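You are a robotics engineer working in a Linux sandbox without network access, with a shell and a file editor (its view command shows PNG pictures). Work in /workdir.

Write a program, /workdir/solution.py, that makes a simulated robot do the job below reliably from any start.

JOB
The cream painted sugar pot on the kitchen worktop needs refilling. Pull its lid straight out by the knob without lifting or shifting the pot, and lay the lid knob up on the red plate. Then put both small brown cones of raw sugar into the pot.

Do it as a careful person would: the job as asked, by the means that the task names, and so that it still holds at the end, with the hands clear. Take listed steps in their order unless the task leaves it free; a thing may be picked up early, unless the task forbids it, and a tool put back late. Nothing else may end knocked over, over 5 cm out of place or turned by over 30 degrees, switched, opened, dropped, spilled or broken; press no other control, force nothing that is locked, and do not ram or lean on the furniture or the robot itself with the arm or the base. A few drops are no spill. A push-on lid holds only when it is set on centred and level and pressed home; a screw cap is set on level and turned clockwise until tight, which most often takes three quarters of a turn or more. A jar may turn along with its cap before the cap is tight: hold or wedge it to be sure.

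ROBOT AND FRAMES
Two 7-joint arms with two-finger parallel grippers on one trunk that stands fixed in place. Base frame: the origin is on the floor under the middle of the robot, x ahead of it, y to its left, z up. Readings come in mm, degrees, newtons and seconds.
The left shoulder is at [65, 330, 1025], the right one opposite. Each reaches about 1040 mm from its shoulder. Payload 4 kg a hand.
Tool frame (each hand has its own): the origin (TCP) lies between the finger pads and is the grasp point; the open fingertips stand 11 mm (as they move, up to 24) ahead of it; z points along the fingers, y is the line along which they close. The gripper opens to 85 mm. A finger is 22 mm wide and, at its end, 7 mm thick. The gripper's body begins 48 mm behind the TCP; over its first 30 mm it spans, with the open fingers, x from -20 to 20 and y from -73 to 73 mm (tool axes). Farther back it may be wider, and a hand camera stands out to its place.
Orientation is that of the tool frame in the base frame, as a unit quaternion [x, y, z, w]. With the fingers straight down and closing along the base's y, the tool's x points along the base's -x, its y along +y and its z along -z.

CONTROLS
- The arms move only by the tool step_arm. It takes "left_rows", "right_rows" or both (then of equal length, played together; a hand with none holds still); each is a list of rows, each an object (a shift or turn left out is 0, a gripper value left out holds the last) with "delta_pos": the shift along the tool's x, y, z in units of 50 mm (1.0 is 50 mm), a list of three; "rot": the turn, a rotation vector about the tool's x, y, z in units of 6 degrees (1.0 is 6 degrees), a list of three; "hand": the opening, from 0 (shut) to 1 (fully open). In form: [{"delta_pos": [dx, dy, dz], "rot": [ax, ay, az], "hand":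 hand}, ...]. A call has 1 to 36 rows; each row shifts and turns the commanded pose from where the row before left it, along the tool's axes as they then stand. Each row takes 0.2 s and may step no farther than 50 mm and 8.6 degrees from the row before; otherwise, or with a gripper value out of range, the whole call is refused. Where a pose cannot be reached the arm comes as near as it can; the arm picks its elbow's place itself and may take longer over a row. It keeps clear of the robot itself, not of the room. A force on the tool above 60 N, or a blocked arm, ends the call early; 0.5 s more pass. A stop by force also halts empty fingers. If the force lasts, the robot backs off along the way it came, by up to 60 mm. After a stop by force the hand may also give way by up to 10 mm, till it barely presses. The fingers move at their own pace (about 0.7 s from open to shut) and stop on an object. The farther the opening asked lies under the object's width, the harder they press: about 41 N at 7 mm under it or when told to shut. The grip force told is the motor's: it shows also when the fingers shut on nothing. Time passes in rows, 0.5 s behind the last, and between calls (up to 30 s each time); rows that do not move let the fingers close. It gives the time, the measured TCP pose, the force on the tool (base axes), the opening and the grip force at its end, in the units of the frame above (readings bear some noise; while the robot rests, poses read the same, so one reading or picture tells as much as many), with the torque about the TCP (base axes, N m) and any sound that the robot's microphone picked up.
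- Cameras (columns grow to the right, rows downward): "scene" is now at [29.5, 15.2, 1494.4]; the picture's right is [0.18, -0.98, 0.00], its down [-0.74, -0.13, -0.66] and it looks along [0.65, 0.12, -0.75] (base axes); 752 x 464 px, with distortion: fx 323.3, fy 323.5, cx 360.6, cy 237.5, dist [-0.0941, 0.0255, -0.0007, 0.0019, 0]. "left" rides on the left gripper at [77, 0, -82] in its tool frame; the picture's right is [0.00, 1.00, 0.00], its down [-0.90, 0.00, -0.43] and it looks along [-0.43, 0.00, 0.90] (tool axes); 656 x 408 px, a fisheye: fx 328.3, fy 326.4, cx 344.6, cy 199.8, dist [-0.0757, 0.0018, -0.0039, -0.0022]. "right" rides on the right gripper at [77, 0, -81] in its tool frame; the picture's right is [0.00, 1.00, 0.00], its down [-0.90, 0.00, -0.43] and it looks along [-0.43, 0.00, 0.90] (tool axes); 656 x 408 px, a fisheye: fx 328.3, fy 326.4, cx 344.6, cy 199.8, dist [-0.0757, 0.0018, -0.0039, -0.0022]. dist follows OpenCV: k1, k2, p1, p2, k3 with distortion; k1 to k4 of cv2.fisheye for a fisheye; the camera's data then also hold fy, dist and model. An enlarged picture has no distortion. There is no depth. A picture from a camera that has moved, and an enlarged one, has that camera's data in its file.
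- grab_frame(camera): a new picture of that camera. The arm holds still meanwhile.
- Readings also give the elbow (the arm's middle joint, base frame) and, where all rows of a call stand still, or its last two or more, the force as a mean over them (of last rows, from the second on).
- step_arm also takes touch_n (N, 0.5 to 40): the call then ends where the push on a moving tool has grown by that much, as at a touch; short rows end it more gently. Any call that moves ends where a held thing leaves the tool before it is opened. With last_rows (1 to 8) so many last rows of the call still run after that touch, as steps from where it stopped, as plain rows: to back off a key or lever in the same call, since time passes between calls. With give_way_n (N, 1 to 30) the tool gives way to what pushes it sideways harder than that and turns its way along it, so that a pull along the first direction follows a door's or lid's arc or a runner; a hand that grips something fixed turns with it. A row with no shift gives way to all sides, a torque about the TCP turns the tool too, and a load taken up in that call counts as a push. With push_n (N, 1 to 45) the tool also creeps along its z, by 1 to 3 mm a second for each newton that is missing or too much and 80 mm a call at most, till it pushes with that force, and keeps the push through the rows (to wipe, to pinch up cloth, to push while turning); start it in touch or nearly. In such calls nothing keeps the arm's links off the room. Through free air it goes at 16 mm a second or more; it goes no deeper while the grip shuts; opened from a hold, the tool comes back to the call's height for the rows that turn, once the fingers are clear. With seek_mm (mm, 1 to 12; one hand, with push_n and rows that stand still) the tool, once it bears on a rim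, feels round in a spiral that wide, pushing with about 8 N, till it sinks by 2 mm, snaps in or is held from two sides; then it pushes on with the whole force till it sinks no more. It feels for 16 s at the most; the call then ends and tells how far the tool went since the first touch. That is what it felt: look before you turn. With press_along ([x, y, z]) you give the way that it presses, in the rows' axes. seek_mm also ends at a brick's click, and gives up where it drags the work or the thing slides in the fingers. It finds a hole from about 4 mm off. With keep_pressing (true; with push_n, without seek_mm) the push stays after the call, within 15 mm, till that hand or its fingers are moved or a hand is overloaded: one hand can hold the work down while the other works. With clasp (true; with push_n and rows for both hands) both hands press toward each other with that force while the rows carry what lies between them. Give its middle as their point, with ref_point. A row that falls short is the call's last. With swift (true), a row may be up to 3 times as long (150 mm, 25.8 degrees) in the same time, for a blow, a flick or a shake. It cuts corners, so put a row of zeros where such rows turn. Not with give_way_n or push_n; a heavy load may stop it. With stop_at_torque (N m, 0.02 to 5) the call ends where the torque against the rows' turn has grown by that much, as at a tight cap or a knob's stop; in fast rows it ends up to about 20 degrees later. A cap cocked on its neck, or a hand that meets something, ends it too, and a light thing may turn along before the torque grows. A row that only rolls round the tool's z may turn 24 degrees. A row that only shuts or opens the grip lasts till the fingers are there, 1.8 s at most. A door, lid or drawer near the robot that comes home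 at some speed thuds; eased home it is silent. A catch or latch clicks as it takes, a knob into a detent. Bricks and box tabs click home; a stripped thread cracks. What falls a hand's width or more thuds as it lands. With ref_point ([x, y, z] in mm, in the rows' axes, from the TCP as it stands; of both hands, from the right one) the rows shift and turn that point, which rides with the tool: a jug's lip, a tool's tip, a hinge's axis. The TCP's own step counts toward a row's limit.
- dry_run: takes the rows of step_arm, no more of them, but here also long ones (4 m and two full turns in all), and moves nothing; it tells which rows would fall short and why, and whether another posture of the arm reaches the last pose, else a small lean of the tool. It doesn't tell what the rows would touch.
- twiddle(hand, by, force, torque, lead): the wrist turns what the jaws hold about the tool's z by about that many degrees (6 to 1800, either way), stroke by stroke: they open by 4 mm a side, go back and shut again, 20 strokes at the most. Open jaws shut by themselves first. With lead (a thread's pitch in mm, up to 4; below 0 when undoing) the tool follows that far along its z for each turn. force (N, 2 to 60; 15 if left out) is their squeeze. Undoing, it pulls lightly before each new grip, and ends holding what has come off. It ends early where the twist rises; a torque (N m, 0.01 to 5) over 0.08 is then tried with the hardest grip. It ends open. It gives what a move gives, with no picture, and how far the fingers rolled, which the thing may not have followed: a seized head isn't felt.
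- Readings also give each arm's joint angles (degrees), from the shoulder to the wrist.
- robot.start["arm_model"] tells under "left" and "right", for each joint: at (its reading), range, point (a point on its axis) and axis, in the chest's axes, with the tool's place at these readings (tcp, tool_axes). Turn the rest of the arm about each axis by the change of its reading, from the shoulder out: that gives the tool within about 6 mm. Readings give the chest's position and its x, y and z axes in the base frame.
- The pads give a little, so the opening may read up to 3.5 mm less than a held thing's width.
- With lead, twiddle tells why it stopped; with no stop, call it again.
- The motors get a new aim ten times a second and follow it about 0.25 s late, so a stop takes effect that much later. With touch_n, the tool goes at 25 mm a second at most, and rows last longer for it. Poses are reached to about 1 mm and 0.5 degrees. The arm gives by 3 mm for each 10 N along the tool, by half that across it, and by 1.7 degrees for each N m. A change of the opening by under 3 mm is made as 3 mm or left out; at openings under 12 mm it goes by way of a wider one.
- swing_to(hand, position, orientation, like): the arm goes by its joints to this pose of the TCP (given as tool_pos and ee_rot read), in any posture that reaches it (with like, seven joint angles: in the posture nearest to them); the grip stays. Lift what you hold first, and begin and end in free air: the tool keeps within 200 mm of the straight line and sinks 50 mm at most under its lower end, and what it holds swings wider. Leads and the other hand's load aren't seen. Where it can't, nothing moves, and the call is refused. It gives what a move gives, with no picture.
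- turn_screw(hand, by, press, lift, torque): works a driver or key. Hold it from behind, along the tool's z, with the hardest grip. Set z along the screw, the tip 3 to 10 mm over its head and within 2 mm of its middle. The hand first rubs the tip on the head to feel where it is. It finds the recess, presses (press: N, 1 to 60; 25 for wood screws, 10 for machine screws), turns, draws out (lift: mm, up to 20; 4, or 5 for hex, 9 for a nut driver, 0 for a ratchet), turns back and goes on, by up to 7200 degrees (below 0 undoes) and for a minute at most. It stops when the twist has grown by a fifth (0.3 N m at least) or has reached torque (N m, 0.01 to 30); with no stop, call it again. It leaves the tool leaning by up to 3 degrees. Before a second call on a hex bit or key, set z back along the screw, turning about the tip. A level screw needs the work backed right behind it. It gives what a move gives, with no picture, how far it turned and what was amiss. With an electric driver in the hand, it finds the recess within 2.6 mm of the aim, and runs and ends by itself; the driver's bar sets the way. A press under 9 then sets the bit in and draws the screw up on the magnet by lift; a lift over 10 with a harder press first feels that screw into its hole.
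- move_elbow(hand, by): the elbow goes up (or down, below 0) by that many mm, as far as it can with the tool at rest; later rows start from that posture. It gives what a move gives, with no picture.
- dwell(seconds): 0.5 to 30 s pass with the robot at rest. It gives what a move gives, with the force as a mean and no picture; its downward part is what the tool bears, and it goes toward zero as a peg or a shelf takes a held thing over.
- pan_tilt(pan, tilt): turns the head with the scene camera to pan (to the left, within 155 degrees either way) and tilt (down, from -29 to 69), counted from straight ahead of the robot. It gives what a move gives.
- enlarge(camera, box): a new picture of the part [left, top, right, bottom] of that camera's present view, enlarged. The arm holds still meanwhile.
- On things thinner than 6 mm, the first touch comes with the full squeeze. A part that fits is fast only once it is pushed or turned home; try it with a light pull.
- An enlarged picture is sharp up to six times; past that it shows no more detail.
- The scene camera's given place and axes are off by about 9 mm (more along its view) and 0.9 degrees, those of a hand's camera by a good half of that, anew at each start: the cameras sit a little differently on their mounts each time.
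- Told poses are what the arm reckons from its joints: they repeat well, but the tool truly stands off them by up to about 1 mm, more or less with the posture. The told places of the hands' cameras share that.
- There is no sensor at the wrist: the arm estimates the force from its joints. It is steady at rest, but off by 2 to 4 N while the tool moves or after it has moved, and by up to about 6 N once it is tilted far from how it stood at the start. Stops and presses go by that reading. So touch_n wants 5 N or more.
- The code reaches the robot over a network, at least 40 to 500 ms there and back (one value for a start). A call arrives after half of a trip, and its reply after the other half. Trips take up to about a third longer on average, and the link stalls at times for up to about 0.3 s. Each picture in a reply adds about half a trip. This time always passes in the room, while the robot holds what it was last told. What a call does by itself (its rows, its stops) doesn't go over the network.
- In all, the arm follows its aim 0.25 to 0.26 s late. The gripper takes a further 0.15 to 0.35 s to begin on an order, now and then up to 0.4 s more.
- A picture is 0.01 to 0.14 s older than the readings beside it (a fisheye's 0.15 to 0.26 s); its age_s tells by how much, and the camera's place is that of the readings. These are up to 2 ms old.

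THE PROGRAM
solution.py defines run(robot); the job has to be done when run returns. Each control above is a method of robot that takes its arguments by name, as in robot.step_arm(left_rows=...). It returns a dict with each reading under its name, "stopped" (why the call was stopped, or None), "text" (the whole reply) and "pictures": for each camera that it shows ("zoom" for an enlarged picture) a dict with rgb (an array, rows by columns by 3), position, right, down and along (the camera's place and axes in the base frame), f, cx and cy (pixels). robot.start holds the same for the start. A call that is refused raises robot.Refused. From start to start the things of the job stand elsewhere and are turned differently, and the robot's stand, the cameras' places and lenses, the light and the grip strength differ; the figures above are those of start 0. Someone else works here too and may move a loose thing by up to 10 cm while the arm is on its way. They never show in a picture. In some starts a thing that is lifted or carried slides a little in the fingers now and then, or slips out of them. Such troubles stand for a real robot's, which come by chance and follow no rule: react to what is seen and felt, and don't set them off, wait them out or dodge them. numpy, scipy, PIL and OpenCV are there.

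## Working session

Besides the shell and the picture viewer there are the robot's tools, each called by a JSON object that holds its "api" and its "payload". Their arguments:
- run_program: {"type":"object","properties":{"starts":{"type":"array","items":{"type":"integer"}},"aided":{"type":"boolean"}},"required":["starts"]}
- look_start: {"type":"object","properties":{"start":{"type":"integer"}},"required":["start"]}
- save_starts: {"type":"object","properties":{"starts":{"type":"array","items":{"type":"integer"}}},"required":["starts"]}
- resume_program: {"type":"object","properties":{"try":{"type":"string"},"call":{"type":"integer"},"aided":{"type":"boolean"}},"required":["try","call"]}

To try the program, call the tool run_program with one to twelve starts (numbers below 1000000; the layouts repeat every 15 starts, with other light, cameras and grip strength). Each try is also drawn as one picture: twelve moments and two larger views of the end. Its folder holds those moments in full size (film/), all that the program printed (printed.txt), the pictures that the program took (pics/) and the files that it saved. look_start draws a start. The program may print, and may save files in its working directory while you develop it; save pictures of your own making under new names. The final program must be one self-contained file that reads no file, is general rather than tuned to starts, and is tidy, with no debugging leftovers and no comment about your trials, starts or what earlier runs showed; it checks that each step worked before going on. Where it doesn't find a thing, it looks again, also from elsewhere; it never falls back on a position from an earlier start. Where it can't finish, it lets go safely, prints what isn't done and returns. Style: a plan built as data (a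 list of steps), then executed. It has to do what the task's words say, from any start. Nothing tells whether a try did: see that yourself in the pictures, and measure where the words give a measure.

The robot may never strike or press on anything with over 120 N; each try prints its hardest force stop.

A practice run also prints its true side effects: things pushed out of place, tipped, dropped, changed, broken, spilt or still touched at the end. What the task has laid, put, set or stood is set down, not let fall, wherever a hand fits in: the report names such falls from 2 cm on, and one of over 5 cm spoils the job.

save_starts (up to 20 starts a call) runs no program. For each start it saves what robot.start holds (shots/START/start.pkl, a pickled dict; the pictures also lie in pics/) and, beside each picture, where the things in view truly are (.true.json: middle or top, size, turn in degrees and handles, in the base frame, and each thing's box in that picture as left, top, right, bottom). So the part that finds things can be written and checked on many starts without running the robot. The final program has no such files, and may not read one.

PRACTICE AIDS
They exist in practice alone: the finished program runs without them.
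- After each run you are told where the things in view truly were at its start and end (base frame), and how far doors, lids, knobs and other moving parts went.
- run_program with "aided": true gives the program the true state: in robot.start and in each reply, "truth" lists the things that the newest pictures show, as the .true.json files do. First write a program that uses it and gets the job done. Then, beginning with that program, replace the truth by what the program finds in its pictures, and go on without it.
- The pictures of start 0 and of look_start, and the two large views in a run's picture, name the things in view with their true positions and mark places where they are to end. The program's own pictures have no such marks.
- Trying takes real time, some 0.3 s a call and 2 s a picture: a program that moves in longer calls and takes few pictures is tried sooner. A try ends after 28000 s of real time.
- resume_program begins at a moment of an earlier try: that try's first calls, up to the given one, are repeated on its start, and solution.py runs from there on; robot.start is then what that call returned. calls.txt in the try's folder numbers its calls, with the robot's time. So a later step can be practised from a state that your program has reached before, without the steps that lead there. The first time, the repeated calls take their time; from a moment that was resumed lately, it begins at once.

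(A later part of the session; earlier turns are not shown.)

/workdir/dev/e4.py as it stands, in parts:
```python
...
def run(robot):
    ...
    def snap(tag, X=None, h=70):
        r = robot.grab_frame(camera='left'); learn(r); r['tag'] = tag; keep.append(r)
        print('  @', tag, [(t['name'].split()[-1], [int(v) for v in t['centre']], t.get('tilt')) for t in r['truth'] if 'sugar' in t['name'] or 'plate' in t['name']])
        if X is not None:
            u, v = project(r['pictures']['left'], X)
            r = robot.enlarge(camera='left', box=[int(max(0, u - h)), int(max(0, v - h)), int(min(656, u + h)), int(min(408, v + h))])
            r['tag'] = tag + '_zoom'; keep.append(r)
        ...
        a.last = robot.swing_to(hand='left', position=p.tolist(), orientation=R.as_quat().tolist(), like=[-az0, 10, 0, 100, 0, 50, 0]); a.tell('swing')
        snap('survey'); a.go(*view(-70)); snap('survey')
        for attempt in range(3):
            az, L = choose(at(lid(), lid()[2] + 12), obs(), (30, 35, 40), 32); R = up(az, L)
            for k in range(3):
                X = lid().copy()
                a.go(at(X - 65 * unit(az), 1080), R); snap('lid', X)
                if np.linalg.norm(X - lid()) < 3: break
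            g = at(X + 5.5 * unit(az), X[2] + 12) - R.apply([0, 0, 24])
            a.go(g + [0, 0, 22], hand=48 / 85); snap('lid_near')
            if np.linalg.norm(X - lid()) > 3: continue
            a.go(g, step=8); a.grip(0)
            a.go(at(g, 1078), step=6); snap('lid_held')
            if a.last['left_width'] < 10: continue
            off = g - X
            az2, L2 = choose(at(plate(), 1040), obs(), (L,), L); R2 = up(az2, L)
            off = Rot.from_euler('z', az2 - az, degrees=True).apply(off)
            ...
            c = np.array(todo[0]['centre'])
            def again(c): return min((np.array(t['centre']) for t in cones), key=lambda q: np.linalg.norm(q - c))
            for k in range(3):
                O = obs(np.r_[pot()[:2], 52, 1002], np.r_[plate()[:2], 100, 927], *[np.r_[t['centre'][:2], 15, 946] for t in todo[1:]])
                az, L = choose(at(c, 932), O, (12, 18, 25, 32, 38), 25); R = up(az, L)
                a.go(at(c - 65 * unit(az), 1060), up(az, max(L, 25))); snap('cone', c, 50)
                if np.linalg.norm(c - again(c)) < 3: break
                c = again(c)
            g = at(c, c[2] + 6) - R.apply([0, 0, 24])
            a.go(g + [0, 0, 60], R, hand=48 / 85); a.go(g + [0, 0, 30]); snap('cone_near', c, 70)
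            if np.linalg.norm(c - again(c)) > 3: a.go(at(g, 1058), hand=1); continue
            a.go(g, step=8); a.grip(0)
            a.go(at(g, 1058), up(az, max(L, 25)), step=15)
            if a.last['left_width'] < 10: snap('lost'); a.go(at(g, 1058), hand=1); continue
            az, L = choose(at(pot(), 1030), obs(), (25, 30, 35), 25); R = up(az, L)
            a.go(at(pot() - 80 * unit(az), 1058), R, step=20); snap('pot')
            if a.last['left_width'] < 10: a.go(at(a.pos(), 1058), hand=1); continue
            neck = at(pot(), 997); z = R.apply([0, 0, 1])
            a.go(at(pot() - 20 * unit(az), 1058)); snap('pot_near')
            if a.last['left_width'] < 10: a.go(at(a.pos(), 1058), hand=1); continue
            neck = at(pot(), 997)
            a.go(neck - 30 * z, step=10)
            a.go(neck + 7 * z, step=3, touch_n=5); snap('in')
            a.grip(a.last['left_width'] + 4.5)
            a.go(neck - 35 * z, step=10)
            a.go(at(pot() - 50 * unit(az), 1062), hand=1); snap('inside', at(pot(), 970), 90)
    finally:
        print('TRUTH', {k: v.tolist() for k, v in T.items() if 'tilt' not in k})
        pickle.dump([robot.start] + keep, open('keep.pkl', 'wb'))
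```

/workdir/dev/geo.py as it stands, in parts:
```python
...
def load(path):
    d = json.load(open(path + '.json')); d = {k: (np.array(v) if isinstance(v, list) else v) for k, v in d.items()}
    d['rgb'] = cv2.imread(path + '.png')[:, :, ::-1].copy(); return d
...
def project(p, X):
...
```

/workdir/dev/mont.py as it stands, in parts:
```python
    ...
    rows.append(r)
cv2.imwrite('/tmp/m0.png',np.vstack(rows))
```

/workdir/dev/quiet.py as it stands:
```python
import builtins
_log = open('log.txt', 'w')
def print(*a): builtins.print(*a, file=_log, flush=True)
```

```bash
cd /workdir/dev; sed -e 's/g = at(c, c\[2\] + 6)/g = at(c, 921)/; s/g = at(X + 5.5 \* unit(az), X\[2\] + 12)/g = at(X + 7.5 * unit(az), X[2] + 11.5)/; s/hand=48 \/ 85); a.go(g + \[0, 0, 30\])/hand=52 \/ 85); a.go(g + [0, 0, 40])/; s/a.go(neck + 7 \* z/a.go(neck + 1 * z/; s/a.go(neck - 30 \* z/a.go(neck - 25 * z/' e4.py > e5.py; diff e4.py e5.py | grep '^>'; cat quiet.py base.py geo.py e5.py > ../solution.py
```

```text
>             g = at(X + 7.5 * unit(az), X[2] + 11.5) - R.apply([0, 0, 24])
>             g = at(c, 921) - R.apply([0, 0, 24])
>             a.go(g + [0, 0, 60], R, hand=52 / 85); a.go(g + [0, 0, 40]); snap('cone_near', c, 70)
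>             a.go(neck - 25 * z, step=10)
>             a.go(neck + 1 * z, step=3, touch_n=5); snap('in')
```

{"api": "run_program", "payload": {"starts": [6,12,14,15,10], "aided": true}}

```text
start 6: the program ran to its end; ended at 115 s after 106 calls; force stops 0; side effects: none; picture: runs/007_start6/film.png
truly, at the start (base frame, mm): sugar pot lid middle [816.0, 363.0, 1022.0], turned -135.0 degrees; stall plate middle [809.0, 187.0, 918.0], turned -135.0 degrees; small cone of raw sugar middle [564.0, 387.0, 928.0], turned -45.0 degrees; painted sugar pot middle [816.0, 363.0, 956.0], turned -135.0 degrees; small cone of raw sugar middle [717.0, 385.0, 928.0], turned 124.0 degrees; back right burner knob middle [336.0, 463.0, 845.0], turned to -0.0 degrees (shut 0.0, open 160.0); front right burner knob middle [265.0, 534.0, 845.0], turned to 0.0 degrees (shut 0.0, open 160.0)
truly, at the end (base frame, mm): sugar pot lid middle [809.0, 186.0, 936.0], turned -145.0 degrees; stall plate middle [809.0, 187.0, 918.0], turned -135.0 degrees; small cone of raw sugar middle [809.0, 350.0, 933.0], turned -34.0 degrees; painted sugar pot middle [816.0, 363.0, 956.0], turned -135.0 degrees; small cone of raw sugar middle [826.0, 377.0, 935.0], turned 140.0 degrees; tub lid middle [689.0, 576.0, 1066.0], turned -135.0 degrees; hand gel pump middle [840.0, 515.0, 1172.0], slid to -0.0 (shut 0.0, open 14.0); storage tub middle [689.0, 576.0, 985.0], turned -135.0 degrees
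truly, parts that move: back right burner knob turns from 0 (shut) to 160 (open) degrees: -0 at the start, -0 to -0 on the way, -0 at the end; front right burner knob turns from 0 (shut) to 160 (open) degrees: 0 at the start, 0 to 0 on the way, 0 at the end; hand gel pump slides from 0 (shut) to 14 (open) mm: -0 at the start, -0 to -0 on the way, -0 at the end; back middle burner knob turns from 0 (shut) to 160 (open) degrees: 0 at the start, 0 to 0 on the way, 0 at the end

start 12: the program ran to its end; ended at 134 s after 92 calls; force stops 0; side effects: none; picture: runs/007_start12/film.png
truly, at the start (base frame, mm): sugar pot lid middle [775.0, 393.0, 1022.0], turned -135.0 degrees; stall plate middle [735.0, 197.0, 918.0], turned -48.0 degrees; small cone of raw sugar middle [583.0, 449.0, 928.0], turned 146.0 degrees; painted sugar pot middle [775.0, 393.0, 956.0], turned -135.0 degrees; small cone of raw sugar middle [551.0, 313.0, 928.0], turned -180.0 degrees; back right burner knob middle [300.0, 498.0, 845.0], turned to -0.0 degrees (shut 0.0, open 160.0); front right burner knob middle [229.0, 569.0, 845.0], turned to 0.0 degrees (shut 0.0, open 160.0); tub lid middle [648.0, 605.0, 1066.0], turned -135.0 degrees; back middle burner knob middle [155.0, 643.0, 845.0], turned to 0.0 degrees (shut 0.0, open 160.0); storage tub middle [648.0, 605.0, 985.0], turned -135.0 degrees
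truly, at the end (base frame, mm): sugar pot lid middle [735.0, 197.0, 936.0], turned -150.0 degrees; stall plate middle [735.0, 197.0, 918.0], turned -48.0 degrees; small cone of raw sugar middle [760.0, 392.0, 932.0], turned 143.0 degrees; painted sugar pot middle [775.0, 393.0, 956.0], turned -135.0 degrees; small cone of raw sugar middle [797.0, 398.0, 938.0], turned -176.0 degrees; tub lid middle [648.0, 605.0, 1066.0], turned -135.0 degrees; jar of mayonnaise middle [339.0, -467.0, 845.0], turned -115.0 degrees
truly, parts that move: back right burner knob turns from 0 (shut) to 160 (open) degrees: -0 at the start, -0 to -0 on the way, -0 at the end; front right burner knob turns from 0 (shut) to 160 (open) degrees: 0 at the start, 0 to 0 on the way, 0 at the end; back middle burner knob turns from 0 (shut) to 160 (open) degrees: 0 at the start, 0 to 0 on the way, 0 at the end; hand gel pump slides from 0 (shut) to 14 (open) mm: -0 at the start, -0 to -0 on the way, -0 at the end

start 14: the program ran to its end; ended at 98 s after 88 calls; force stops 0; side effects: none; picture: runs/007_start14/film.png
truly, at the start (base frame, mm): sugar pot lid middle [732.0, 351.0, 1022.0], turned -135.0 degrees; stall plate middle [725.0, 174.0, 918.0], turned -135.0 degrees; small cone of raw sugar middle [593.0, 271.0, 928.0], turned 78.0 degrees; painted sugar pot middle [732.0, 351.0, 956.0], turned -135.0 degrees; small cone of raw sugar middle [614.0, 382.0, 928.0], turned -79.0 degrees; back right burner knob middle [265.0, 463.0, 845.0], turned to -0.0 degrees (shut 0.0, open 160.0); tub lid middle [605.0, 563.0, 1066.0], turned -135.0 degrees; front right burner knob middle [194.0, 534.0, 845.0], turned to 0.0 degrees (shut 0.0, open 160.0); storage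 tub middle [605.0, 563.0, 985.0], turned -135.0 degrees
truly, at the end (base frame, mm): sugar pot lid middle [726.0, 173.0, 936.0], turned -149.0 degrees; stall plate middle [725.0, 174.0, 918.0], turned -135.0 degrees; small cone of raw sugar middle [735.0, 352.0, 932.0], turned 86.0 degrees; painted sugar pot middle [733.0, 351.0, 956.0], turned -135.0 degrees; small cone of raw sugar middle [755.0, 354.0, 966.0], turned -107.0 degrees; tub lid middle [605.0, 563.0, 1066.0], turned -135.0 degrees; hand gel pump middle [756.0, 502.0, 1172.0], slid to -0.0 (shut 0.0, open 14.0); storage tub middle [605.0, 563.0, 985.0], turned -135.0 degrees
truly, parts that move: back right burner knob turns from 0 (shut) to 160 (open) degrees: -0 at the start, -0 to -0 on the way, -0 at the end; front right burner knob turns from 0 (shut) to 160 (open) degrees: 0 at the start, 0 to 0 on the way, 0 at the end; hand gel pump slides from 0 (shut) to 14 (open) mm: -0 at the start, -0 to -0 on the way, -0 at the end

start 15: the program ran to its end; ended at 126 s after 76 calls; force stops 0; side effects: none; picture: runs/007_start15/film.png
truly, at the start (base frame, mm): sugar pot lid middle [744.0, 433.0, 1022.0], turned 115.0 degrees; stall plate middle [773.0, 221.0, 918.0], turned -135.0 degrees; small cone of raw sugar middle [678.0, 337.0, 928.0], turned -68.0 degrees; painted sugar pot middle [744.0, 433.0, 956.0], turned 115.0 degrees; small cone of raw sugar middle [515.0, 285.0, 928.0], turned 165.0 degrees; back right burner knob middle [265.0, 463.0, 845.0], turned to -0.0 degrees (shut 0.0, open 160.0); tub lid middle [653.0, 610.0, 1066.0], turned -135.0 degrees; front right burner knob middle [194.0, 534.0, 845.0], turned to 0.0 degrees (shut 0.0, open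 160.0); storage tub middle [653.0, 610.0, 985.0], turned -135.0 degrees
truly, at the end (base frame, mm): sugar pot lid middle [774.0, 221.0, 936.0], turned 98.0 degrees; stall plate middle [773.0, 221.0, 918.0], turned -135.0 degrees; small cone of raw sugar middle [730.0, 438.0, 932.0], turned -58.0 degrees; painted sugar pot middle [744.0, 433.0, 956.0], turned 115.0 degrees; small cone of raw sugar middle [759.0, 425.0, 934.0], turned -128.0 degrees; tub lid middle [653.0, 610.0, 1066.0], turned -135.0 degrees; hand gel pump middle [804.0, 549.0, 1172.0], slid to -0.0 (shut 0.0, open 14.0); back right burner knob middle [265.0, 463.0, 845.0], turned to -0.0 degrees (shut 0.0, open 160.0)
truly, parts that move: back right burner knob turns from 0 (shut) to 160 (open) degrees: -0 at the start, -0 to -0 on the way, -0 at the end; front right burner knob turns from 0 (shut) to 160 (open) degrees: 0 at the start, 0 to 0 on the way, 0 at the end; hand gel pump slides from 0 (shut) to 14 (open) mm: -0 at the start, -0 to -0 on the way, -0 at the end

start 10: the program ran to its end; ended at 103 s after 76 calls; force stops 0; side effects: none; picture: runs/007_start10/film.png
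truly, at the start (base frame, mm): sugar pot lid middle [875.0, 400.0, 1022.0], turned -53.0 degrees; stall plate middle [788.0, 206.0, 918.0], turned -138.0 degrees; small cone of raw sugar middle [516.0, 424.0, 928.0], turned 141.0 degrees; painted sugar pot middle [875.0, 400.0, 956.0], turned -53.0 degrees; small cone of raw sugar middle [666.0, 354.0, 928.0], turned 103.0 degrees; back right burner knob middle [336.0, 463.0, 845.0], turned to -0.0 degrees (shut 0.0, open 160.0); front right burner knob middle [265.0, 534.0, 845.0], turned to 0.0 degrees (shut 0.0, open 160.0); tub lid middle [687.0, 614.0, 1066.0], turned -135.0 degrees; storage tub middle [687.0, 614.0, 985.0], turned -135.0 degrees; back middle burner knob middle [191.0, 608.0, 845.0], turned to 0.0 degrees (shut 0.0, open 160.0)
truly, at the end (base frame, mm): sugar pot lid middle [788.0, 207.0, 936.0], turned -72.0 degrees; stall plate middle [788.0, 206.0, 918.0], turned -138.0 degrees; small cone of raw sugar middle [860.0, 395.0, 933.0], turned 137.0 degrees; painted sugar pot middle [876.0, 400.0, 956.0], turned -53.0 degrees; small cone of raw sugar middle [888.0, 410.0, 934.0], turned 109.0 degrees; tub lid middle [687.0, 614.0, 1066.0], turned -135.0 degrees; hand gel pump middle [838.0, 554.0, 1172.0], slid to -0.0 (shut 0.0, open 14.0)
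truly, parts that move: back right burner knob turns from 0 (shut) to 160 (open) degrees: -0 at the start, -0 to -0 on the way, -0 at the end; front right burner knob turns from 0 (shut) to 160 (open) degrees: 0 at the start, 0 to 0 on the way, 0 at the end; back middle burner knob turns from 0 (shut) to 160 (open) degrees: 0 at the start, 0 to 0 on the way, 0 at the end; hand gel pump slides from 0 (shut) to 14 (open) mm: -0 at the start, -0 to -0 on the way, -0 at the end
```

```bash
cd /workdir/dev; python3 events.py ../runs/007* | grep -v "tilt lid.* 1 plate" | sed 's/; the commanded pose.*//; s/stopped in row [0-9]* (left hand)://; s/\.0\b//g; s/cone \[\[.*\]\]/cone/' | uniq | cut -c1-110; for d in ../runs/007*; do grep -B1 "@ in " $d/log.txt | sed -E 's/ J \[.*stop/ stop/; s/^go \[[^]]*\] \| //; s/\(.lid.*\(.plate[^)]*\), //' | cut -c1-130 | grep -v '^--'; done
```

```text
== ../runs/007_start10
   width 32 [782.5, 207.1, 985.4] 22 -> 21.6
   tilt sugar [808, 394, 1046] 11 pot
   width 62.6 [854.5, 398.1, 1058.1] 29.2 -> 28.1
   tilt sugar [869, 399, 1042] 11 pot_near
   width 86.9 [795.1, 394.2, 1057.2] 29.5 -> 28.8
   tilt sugar [808, 395, 1044] 10 pot
   tilt sugar [868, 399, 1044] 10 pot_near
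== ../runs/007_start12
   STOP 60.1 [573, 446.4, 998.3] 0  the held thing left the tool
   width 60.1 [573, 446.4, 998.3] 29.1 -> 0
   MOVED cone [555, 449, 928] lost 60.1 [573, 446.4, 998.3]
   width 76.5 [695.1, 385.6, 1058.5] 29.1 -> 27.3
   tilt sugar [707, 387, 1038] 2 pot
   tilt sugar [767, 393, 1037] 2 pot_near
   width 107.9 [541.2, 312.7, 1058.2] 29.1 -> 27.6
   tilt sugar [708, 386, 1039] 1 pot
   tilt sugar [767, 392, 1040] 1 pot_near
== ../runs/007_start14
   tilt sugar [663, 349, 1043] 1 pot
   tilt sugar [723, 350, 1044] 1 pot_near
   width 54.6 [732.5, 351.9, 995.5] 29.6 -> 29.2
   MOVED cone [602, 435, 928] cone_near 63.7 [603.4, 381.1, 982.7]
   width 83 [652.7, 348.9, 1057.5] 29.2 -> 28
   tilt sugar [665, 349, 1040] 7 pot
   tilt sugar [724, 350, 1040] 7 pot_near
== ../runs/007_start15
   tilt sugar [735, 432, 1044] 1 pot_near
   width 106.8 [725.1, 430.1, 1057.5] 29.2 -> 27.8
   tilt sugar [735, 432, 1039] 1 pot_near
== ../runs/007_start6
   STOP 22.8 [811.2, 362.4, 1078.3] 0  the held thing left the tool
   width 22.8 [811.2, 362.4, 1078.3] 22 -> 0
   STOP 29.9 [811.7, 362.7, 1077.6] 0  the held thing left the tool
   width 29.9 [811.7, 362.7, 1077.6] 21.6 -> 0
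   MOVED cone [733, 330, 928] cone_near 81.6 [706.8, 384.3, 982.7]
   MOVED cone [737, 318, 928] cones 85.9 [531, 366.2, 1187.4]
t 67.1 pos [876.0, 400.1, 995.1] F [0.9, -0.2, -1.4] w 28.1 g 31.7 stop None []
  @ in [('sugar', [891, 402, 979], 11), ('pot', [875, 400, 956], 0), ('sugar', [666, 354, 928], 0)]
t 92.7 pos [876.3, 399.9, 996.7] F [0.9, -0.8, 0.0] w 28.8 g 32.2 stop None []
  @ in [('sugar', [879, 400, 932], 0), ('pot', [875, 400, 956], 0), ('sugar', [889, 401, 983], 10)]
t 83.1 pos [775.5, 393.5, 995.9] F [-0.2, 1.1, 1.0] w 27.3 g 32.8 stop None []
  @ in [('sugar', [788, 395, 975], 2), ('pot', [775, 393, 956], 0), ('sugar', [551, 313, 928], 0)]
t 119.3 pos [775.1, 392.6, 996.1] F [0.7, 0.8, 1.1] w 27.6 g 32.6 stop None []
  @ in [('sugar', [765, 393, 932], 0), ('pot', [775, 393, 956], 0), ('sugar', [787, 393, 977], 1)]
t 54.6 pos [732.5, 351.9, 995.5] F [-0.1, 0.8, 0.4] w 29.2 g 41.2 stop None []
  @ in [('sugar', [745, 352, 979], 1), ('pot', [732, 351, 956], 0), ('sugar', [614, 382, 928], 0)]
t 88.3 pos [733.1, 350.8, 996.2] F [0.0, 0.3, 0.2] w 28.0 g 41.1 stop None []
  @ in [('sugar', [735, 352, 932], 0), ('pot', [732, 351, 956], 0), ('sugar', [746, 351, 979], 7)]
t 78.7 pos [744.7, 433.8, 995.8] F [-1.3, -2.0, 1.8] w 29.2 g 40.5 stop None []
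  @ in [('sugar', [755, 436, 982], 1), ('pot', [744, 433, 956], 0), ('sugar', [515, 285, 928], 0)]
t 112.2 pos [744.5, 433.3, 996.5] F [-0.7, -0.8, -0.8] w 27.8 g 40.7 stop None []
  @ in [('sugar', [742, 439, 932], 0), ('pot', [744, 433, 956], 0), ('sugar', [755, 435, 978], 1)]
t 71.8 pos [815.8, 363.1, 996.4] F [-2.9, 1.3, 0.1] w 28.8 g 43.1 stop None []
  @ in [('sugar', [826, 363, 981], 0), ('pot', [816, 363, 956], 0), ('sugar', [717, 385, 928], 0)]
t 105.6 pos [816.3, 362.7, 996.9] F [0.3, -0.1, 2.7] w 29.2 g 42.6 stop None []
  @ in [('sugar', [820, 353, 932], 0), ('pot', [816, 363, 956], 0), ('sugar', [827, 363, 982], 0)]
```

```bash
cd /workdir/dev; cat > data.py <<'EOF'
import pickle, glob, numpy as np, cv2
def runs(pat='00[567]_*'):
    return sorted(d for d in glob.glob('/workdir/runs/' + pat) if glob.glob(d + '/keep.pkl'))
def keep(d): return pickle.load(open(d + '/keep.pkl', 'rb'))
def pic(r): return list(r['pictures'].values())[0]
def truth(r, key): return [t for t in r['truth'] if key in t['name']]
def sheet(ims, cols, path='/tmp/m0.png', labels=None, size=None):
    out = []
    for k, i in enumerate(ims):
        i = np.ascontiguousarray(np.clip(i, 0, 255).astype(np.uint8))
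        if i.ndim == 2: i = cv2.cvtColor(i, cv2.COLOR_GRAY2RGB)
        if size: i = cv2.resize(i, size, interpolation=cv2.INTER_AREA)
        i = i[:, :, ::-1].copy()
        if labels: cv2.putText(i, str(labels[k]), (2, 12), 0, 0.42, (0, 255, 255), 1)
        out.append(i)
    H = max(i.shape[0] for i in out); W = max(i.shape[1] for i in out)
    S = np.zeros((H * -(-len(out) // cols), W * cols, 3), np.uint8)
    for k, i in enumerate(out): S[k // cols * H:k // cols * H + i.shape[0], k % cols * W:k % cols * W + i.shape[1]] = i
    cv2.imwrite(path, S)
EOF
python3 -c "
from data import *
ims=[];L=[]
for d in runs('00[56]_*'):
    K=keep(d); r=[r for r in K if r.get('tag')=='survey'][0]; ims.append(pic(r)['rgb']); L.append(d[-7:])
sheet(ims,3,labels=L,size=(492,306))
ims=[];L=[]
for d in runs('00[56]_*'):
    K=keep(d)
    for tag in ['cone_zoom','cone_near_zoom']:
      for r in [r for r in K if r.get('tag')==tag][-2:]: ims.append(pic(r)['rgb']); L.append(d[-7:])
sheet(ims,12,'/tmp/m1.png',labels=L,size=(130,130))
"
```

```text
(no output)
```

View /tmp/m0.png

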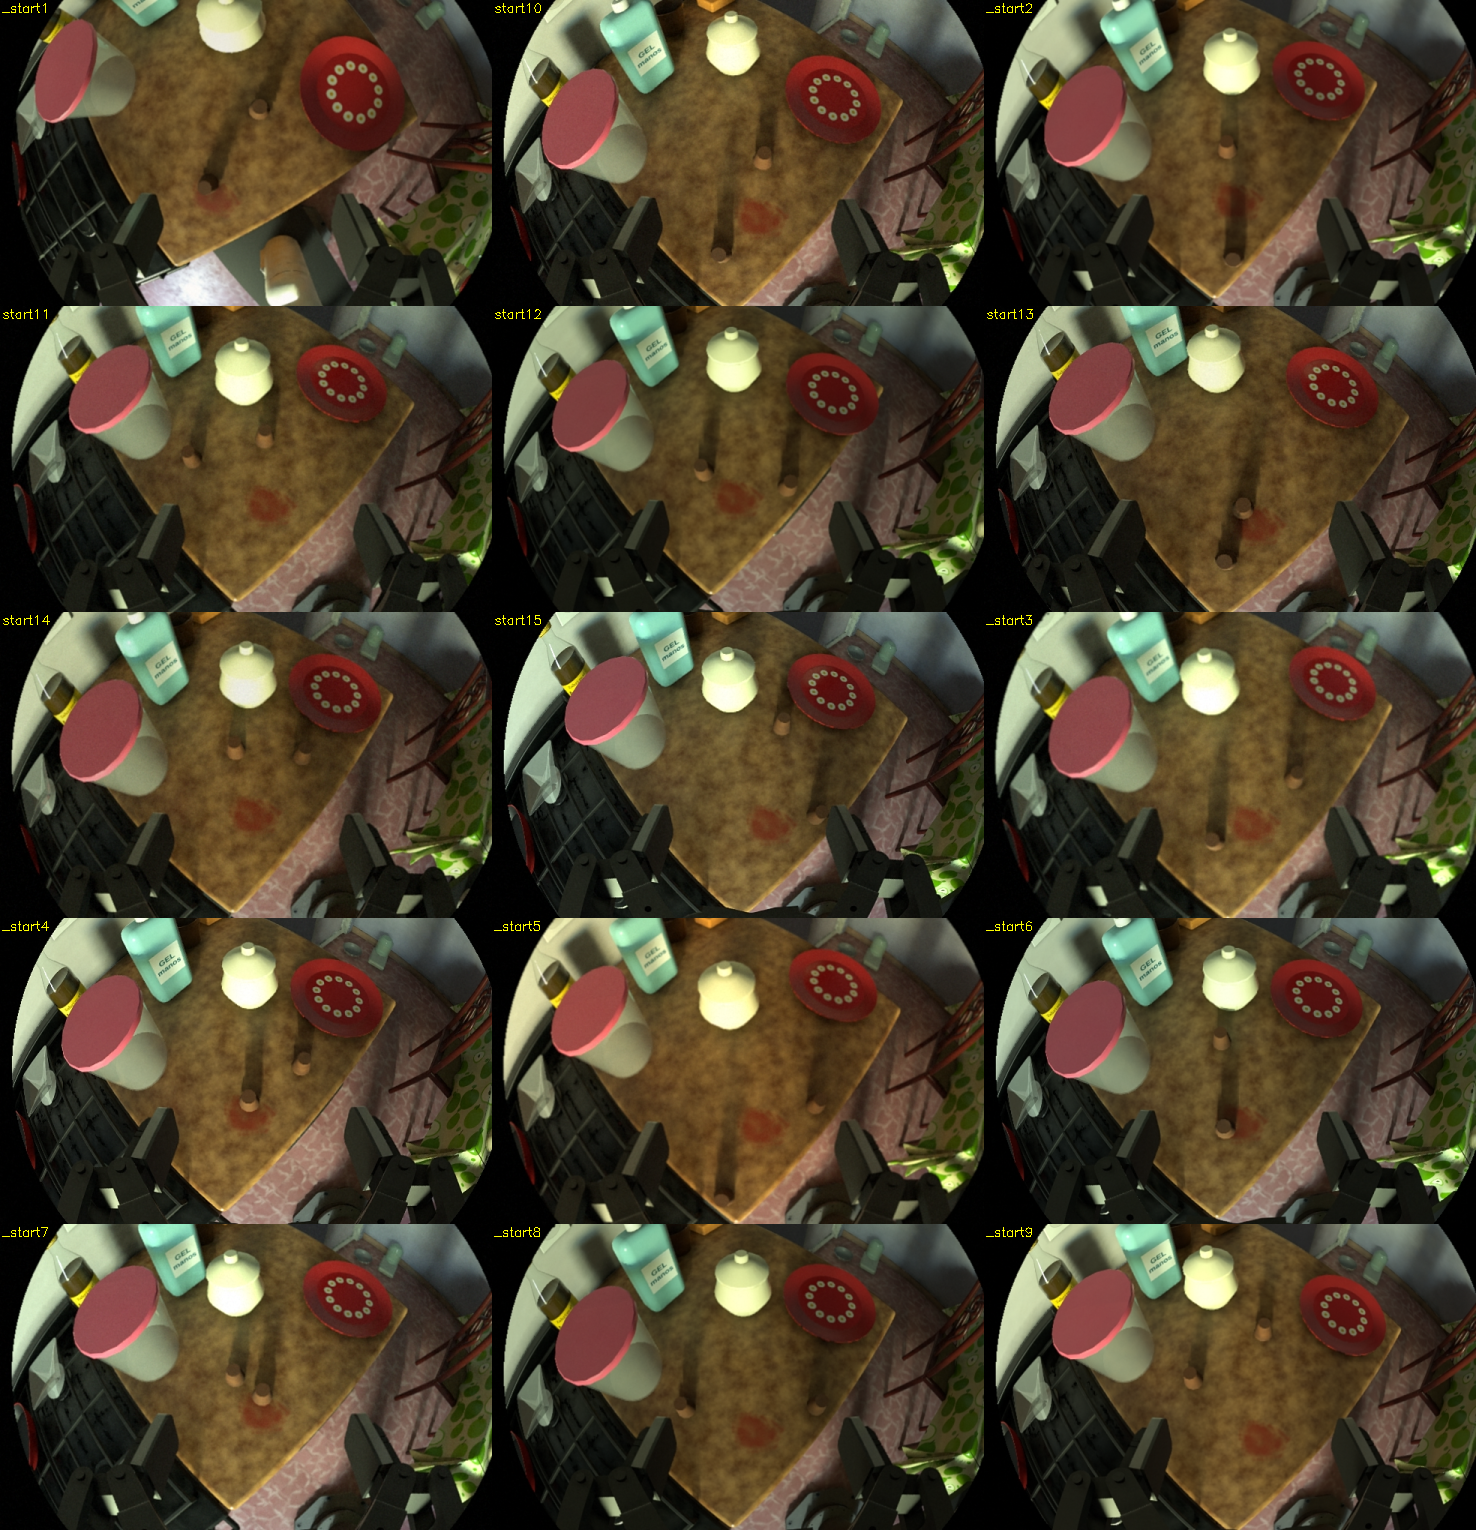

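View /tmp/m1.png

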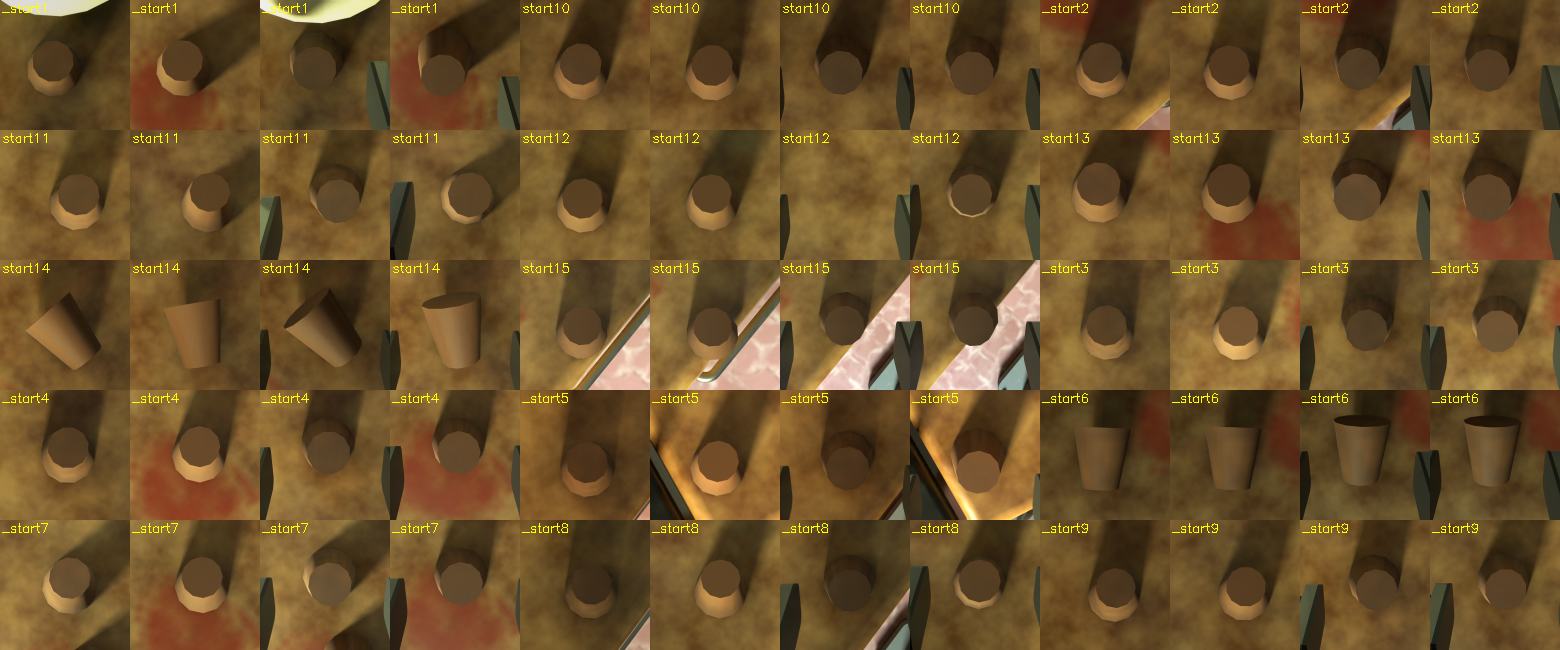

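```bash
cd /workdir/dev; cat > c1.py <<'EOF'
from data import *; from geo import *
import collections
S=collections.defaultdict(list)
def smp(p,X):
    uv=project(p,np.array(X,float)); ok=(uv[:,0]>0)&(uv[:,1]>0)&(uv[:,0]<p['rgb'].shape[1]-1)&(uv[:,1]<p['rgb'].shape[0]-1)
    return cv2.blur(p['rgb'],(3,3))[uv[ok,1].astype(int),uv[ok,0].astype(int)].astype(float)
def ring(c,r,z,n=16): a=np.arange(n)*2*np.pi/n; return np.c_[c[0]+r*np.cos(a),c[1]+r*np.sin(a),np.full(n,z)]
ims=[]
for d in runs('00[56]_*'):
    K=keep(d); pot=truth(K[0],'painted')[0]['centre']; pl=truth(K[0],'plate')[0]['centre']
    for r in K[1:]:
        p=pic(r); tag=r['tag']
        if tag=='survey':
            S['plate'].append(smp(p,ring(pl,80,922))); S['pot'].append(smp(p,ring(pot,20,980))); S['plate_in'].append(smp(p,ring(pl,20,916))); S['flower'].append(smp(p,ring(pl,50,916,60)))
            for t in truth(r,'tub lid'): S['tub'].append(smp(p,ring(t['centre'],40,1072)))
            for t in truth(r,'gel bottle'): S['gel'].append(smp(p,ring(t['centre'],15,950)))
        if tag=='lid_zoom': S['lid'].append(smp(p,ring(pot,28,1016)))
        if tag=='lid_down_zoom': S['lid_down'].append(smp(p,ring(pl,28,930)))
        if tag=='inside_zoom': S['wall_in'].append(smp(p,ring(pot,29,996))); S['rim'].append(smp(p,ring(pot,39,1000)))
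        if tag=='cone_zoom':
            for t in truth(r,'cone'):
                if t['centre'][2]==928: S['cone'].append(smp(p,ring(t['centre'],4,946))); S['top'].append(smp(p,ring(t['centre'],32,910)))
    if len(ims)<6:
        r=[r for r in K if r.get('tag')=='lid'][0]; i=pic(r)['rgb'][235:345]; i=np.hstack([i[:,165:265],i[:,425:525]]); ims.append(255*(cv2.resize(i,None,fx=2.6,fy=2.6,interpolation=cv2.INTER_CUBIC)/255)**.6)
sheet(ims,3)
np.set_printoptions(precision=2,suppress=True)
for k,v in S.items():
    v=np.vstack(v)+4; q=lambda x:np.percentile(x,[1,10,50,90,99])
    print(f'{k:9}','logR/G',q(np.log(v[:,0]/v[:,1])),'logB/G',q(np.log(v[:,2]/v[:,1])),'G',q(v[:,1]).astype(int))
EOF
python3 c1.py
```

```text
plate     logR/G [0.55 0.69 1.16 1.31 1.39] logB/G [-0.41 -0.32 -0.22 -0.15 -0.1 ] G [20 25 35 43 49]
pot       logR/G [-0.08 -0.06 -0.03  0.    0.04] logB/G [-0.44 -0.39 -0.35 -0.23 -0.07] G [105 200 244 259 259]
plate_in  logR/G [0.8  1.35 1.47 1.79 1.95] logB/G [-0.42 -0.26 -0.16 -0.09  0.  ] G [11 15 20 26 43]
flower    logR/G [-0.02  0.03  0.37  1.34  1.74] logB/G [-0.63 -0.42 -0.29 -0.2  -0.06] G [ 15  22  71 120 142]
tub       logR/G [0.54 0.58 0.63 0.69 0.72] logB/G [-0.1  -0.05 -0.01  0.03  0.06] G [64 68 75 83 91]
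gel       logR/G [-0.47 -0.42 -0.21 -0.09 -0.03] logB/G [-0.3  -0.26 -0.23 -0.2  -0.18] G [138 159 187 217 238]
lid       logR/G [-0.13 -0.09 -0.05 -0.01  0.04] logB/G [-0.46 -0.42 -0.38 -0.34 -0.26] G [ 70  83 128 234 258]
lid_down  logR/G [-0.08 -0.07 -0.03  0.01  0.08] logB/G [-0.48 -0.43 -0.38 -0.33 -0.3 ] G [ 80  90 133 216 235]
cone      logR/G [0.25 0.27 0.31 0.36 0.4 ] logB/G [-0.61 -0.58 -0.53 -0.46 -0.43] G [49 58 68 79 90]
top       logR/G [0.16 0.22 0.27 0.36 0.72] logB/G [-0.81 -0.72 -0.65 -0.57 -0.12] G [ 36  55  88 116 184]
wall_in   logR/G [-0.12 -0.08 -0.03  0.05  0.23] logB/G [-0.75 -0.59 -0.5  -0.41 -0.37] G [13 27 40 53 68]
rim       logR/G [-0.12 -0.09 -0.03  0.01  0.19] logB/G [-0.66 -0.48 -0.39 -0.07  0.  ] G [ 37  66 158 258 259]
```

View /tmp/m0.png

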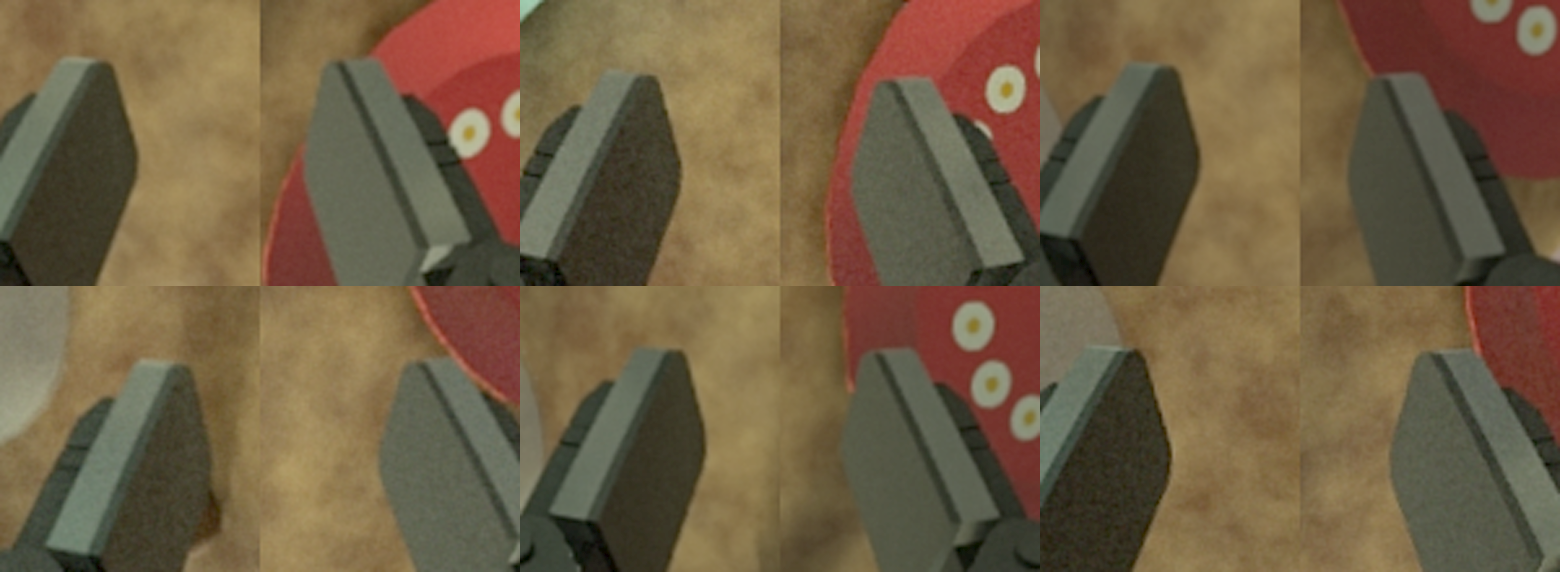

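```bash
cd /workdir; ls; ls dev runs; cat dev/base.py dev/geo.py
```

```text
dev
pics
runs
shots
solution.py
start0
dev:
base.py
c1.py
data.py
e1.py
e2.py
e3.py
e4.py
e5.py
events.py
geo.py
m1.py
mont.py
quiet.py

runs:
002_start0
003_start0
004_start0
005_start1
005_start10
005_start2
006_start11
006_start12
006_start13
006_start14
006_start15
006_start3
006_start4
006_start5
006_start6
006_start7
006_start8
006_start9
007_start10
007_start12
007_start14
007_start15
007_start6
import numpy as np, cv2, pickle, math
from scipy.spatial.transform import Rotation as Rot

def down(yaw, lean=0.0):
    """fingers down; camera looks toward azimuth yaw; lean tips the fingers toward that azimuth"""
    return Rot.from_euler('z', yaw, degrees=True) * Rot.from_euler('y', 180 - lean, degrees=True)

class Arm:
    def __init__(s, robot, side):
        s.r, s.side = robot, side
        s.last = robot.start
    def pos(s): return np.array(s.last[s.side + '_tool_pos'], float)
    def rot(s): return Rot.from_quat(s.last[s.side + '_ee_rot'])
    def rows(s, p1, r1=None, step=30, turn=6, hand=None, p0=None, r0=None):
        p0 = s.pos() if p0 is None else p0
        r0 = s.rot() if r0 is None else r0
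        r1 = r0 if r1 is None else r1
        p1 = np.array(p1, float)
        rv = (r0.inv() * r1).as_rotvec()
        n = max(1, math.ceil(np.linalg.norm(p1 - p0) / step), math.ceil(np.degrees(np.linalg.norm(rv)) / turn))
        out = []
        for i in range(n):
            r = r0 * Rot.from_rotvec(rv * i / n)
            row = {'delta_pos': (r.inv().apply((p1 - p0) / n) / 50).tolist(), 'rot': (np.degrees(rv) / n / 6).tolist()}
            if hand is not None: row['hand'] = hand
            out.append(row)
        return out
    def play(s, rows, **kw):
        for i in range(0, len(rows), 36):
            s.last = s.r.step_arm(**{s.side + '_rows': rows[i:i + 36]}, **kw)
            if s.last['stopped']: break
        return s.last
    def go(s, p, r=None, step=30, turn=6, hand=None, **kw):
        rep = s.play(s.rows(p, r, step, turn, hand), **kw)
        s.tell('go %s' % np.round(p, 1))
        return rep
    def grip(s, mm):
        rep = s.play([{'hand': mm / 85}])
        s.tell('grip %s' % mm)
        return rep
    def tell(s, what):
        l = s.last; k = s.side
        print(what, '| t', l['t'], 'pos', l[k + '_tool_pos'], 'F', l[k + '_force'], 'w', l[k + '_width'], 'g', l[k + '_grip_force'], 'J', l[k + '_joint angles'], 'el', l[k+'_elbow'], 'stop', l['stopped'], list(l.get('pictures', {})))

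def things(rep, name):
    return [t for t in rep['truth'] if t['name'] == name]
import numpy as np, cv2, json, pickle, math
from scipy.spatial.transform import Rotation as Rot
def load(path):
    d = json.load(open(path + '.json')); d = {k: (np.array(v) if isinstance(v, list) else v) for k, v in d.items()}
    d['rgb'] = cv2.imread(path + '.png')[:, :, ::-1].copy(); return d
def axes(p): return np.array([p['right'], p['down'], p['along']], float)
def K(p): return np.array([[p['f'], 0, p['cx']], [0, p.get('fy', p['f']), p['cy']], [0, 0, 1.]])
def project(p, X):
    X = np.asarray(X, float); c = (X - p['position']) @ axes(p).T
    x, y, z = c[..., 0], c[..., 1], c[..., 2]
    m = p.get('model')
    if m == 'fisheye':
        r = np.hypot(x, y) + 1e-9; t = np.arctan2(r, z); k = p['dist']
        td = t * (1 + k[0]*t**2 + k[1]*t**4 + k[2]*t**6 + k[3]*t**8); a, b = x / r * td, y / r * td
    else:
        a, b = x / z, y / z
        if m == 'radial':
            k1, k2, p1, p2, k3 = p['dist']; r2 = a*a + b*b; s = 1 + k1*r2 + k2*r2**2 + k3*r2**3
            a, b = a*s + 2*p1*a*b + p2*(r2 + 2*a*a), b*s + p1*(r2 + 2*b*b) + 2*p2*a*b
    return np.stack([p['f']*a + p['cx'], p.get('fy', p['f'])*b + p['cy']], -1)
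def rays(p, uv):
    uv = np.asarray(uv, float).reshape(-1, 1, 2); m = p.get('model')
    if m == 'fisheye': n = cv2.fisheye.undistortPoints(uv, K(p), np.array(p['dist'], float))
    else: n = cv2.undistortPointsIter(uv, K(p), np.array(p['dist'], float) if m == 'radial' else None, None, None, (3, 50, 1e-6))
    n = n.reshape(-1, 2); d = np.c_[n, np.ones(len(n))] @ axes(p); return d / np.linalg.norm(d, axis=1, keepdims=True)
def onz(p, uv, z):
    d = rays(p, uv); return p['position'] + d * ((z - p['position'][2]) / d[:, 2])[:, None]
def tri(obs):
    A = np.zeros((3, 3)); b = np.zeros(3)
    for p, uv in obs:
        d = rays(p, uv)[0]; M = np.eye(3) - np.outer(d, d); A += M; b += M @ p['position']
    return np.linalg.solve(A, b)
def topview(p, x0, x1, y0, y1, z=910, res=2):
    xs = np.arange(x1, x0, -res); ys = np.arange(y1, y0, -res)
    X = np.stack([*np.meshgrid(xs, ys, indexing='ij'), np.full((len(xs), len(ys)), z)], -1)
    uv = project(p, X).astype(np.float32)
    return cv2.remap(p['rgb'], uv[..., 0], uv[..., 1], cv2.INTER_LINEAR)
```

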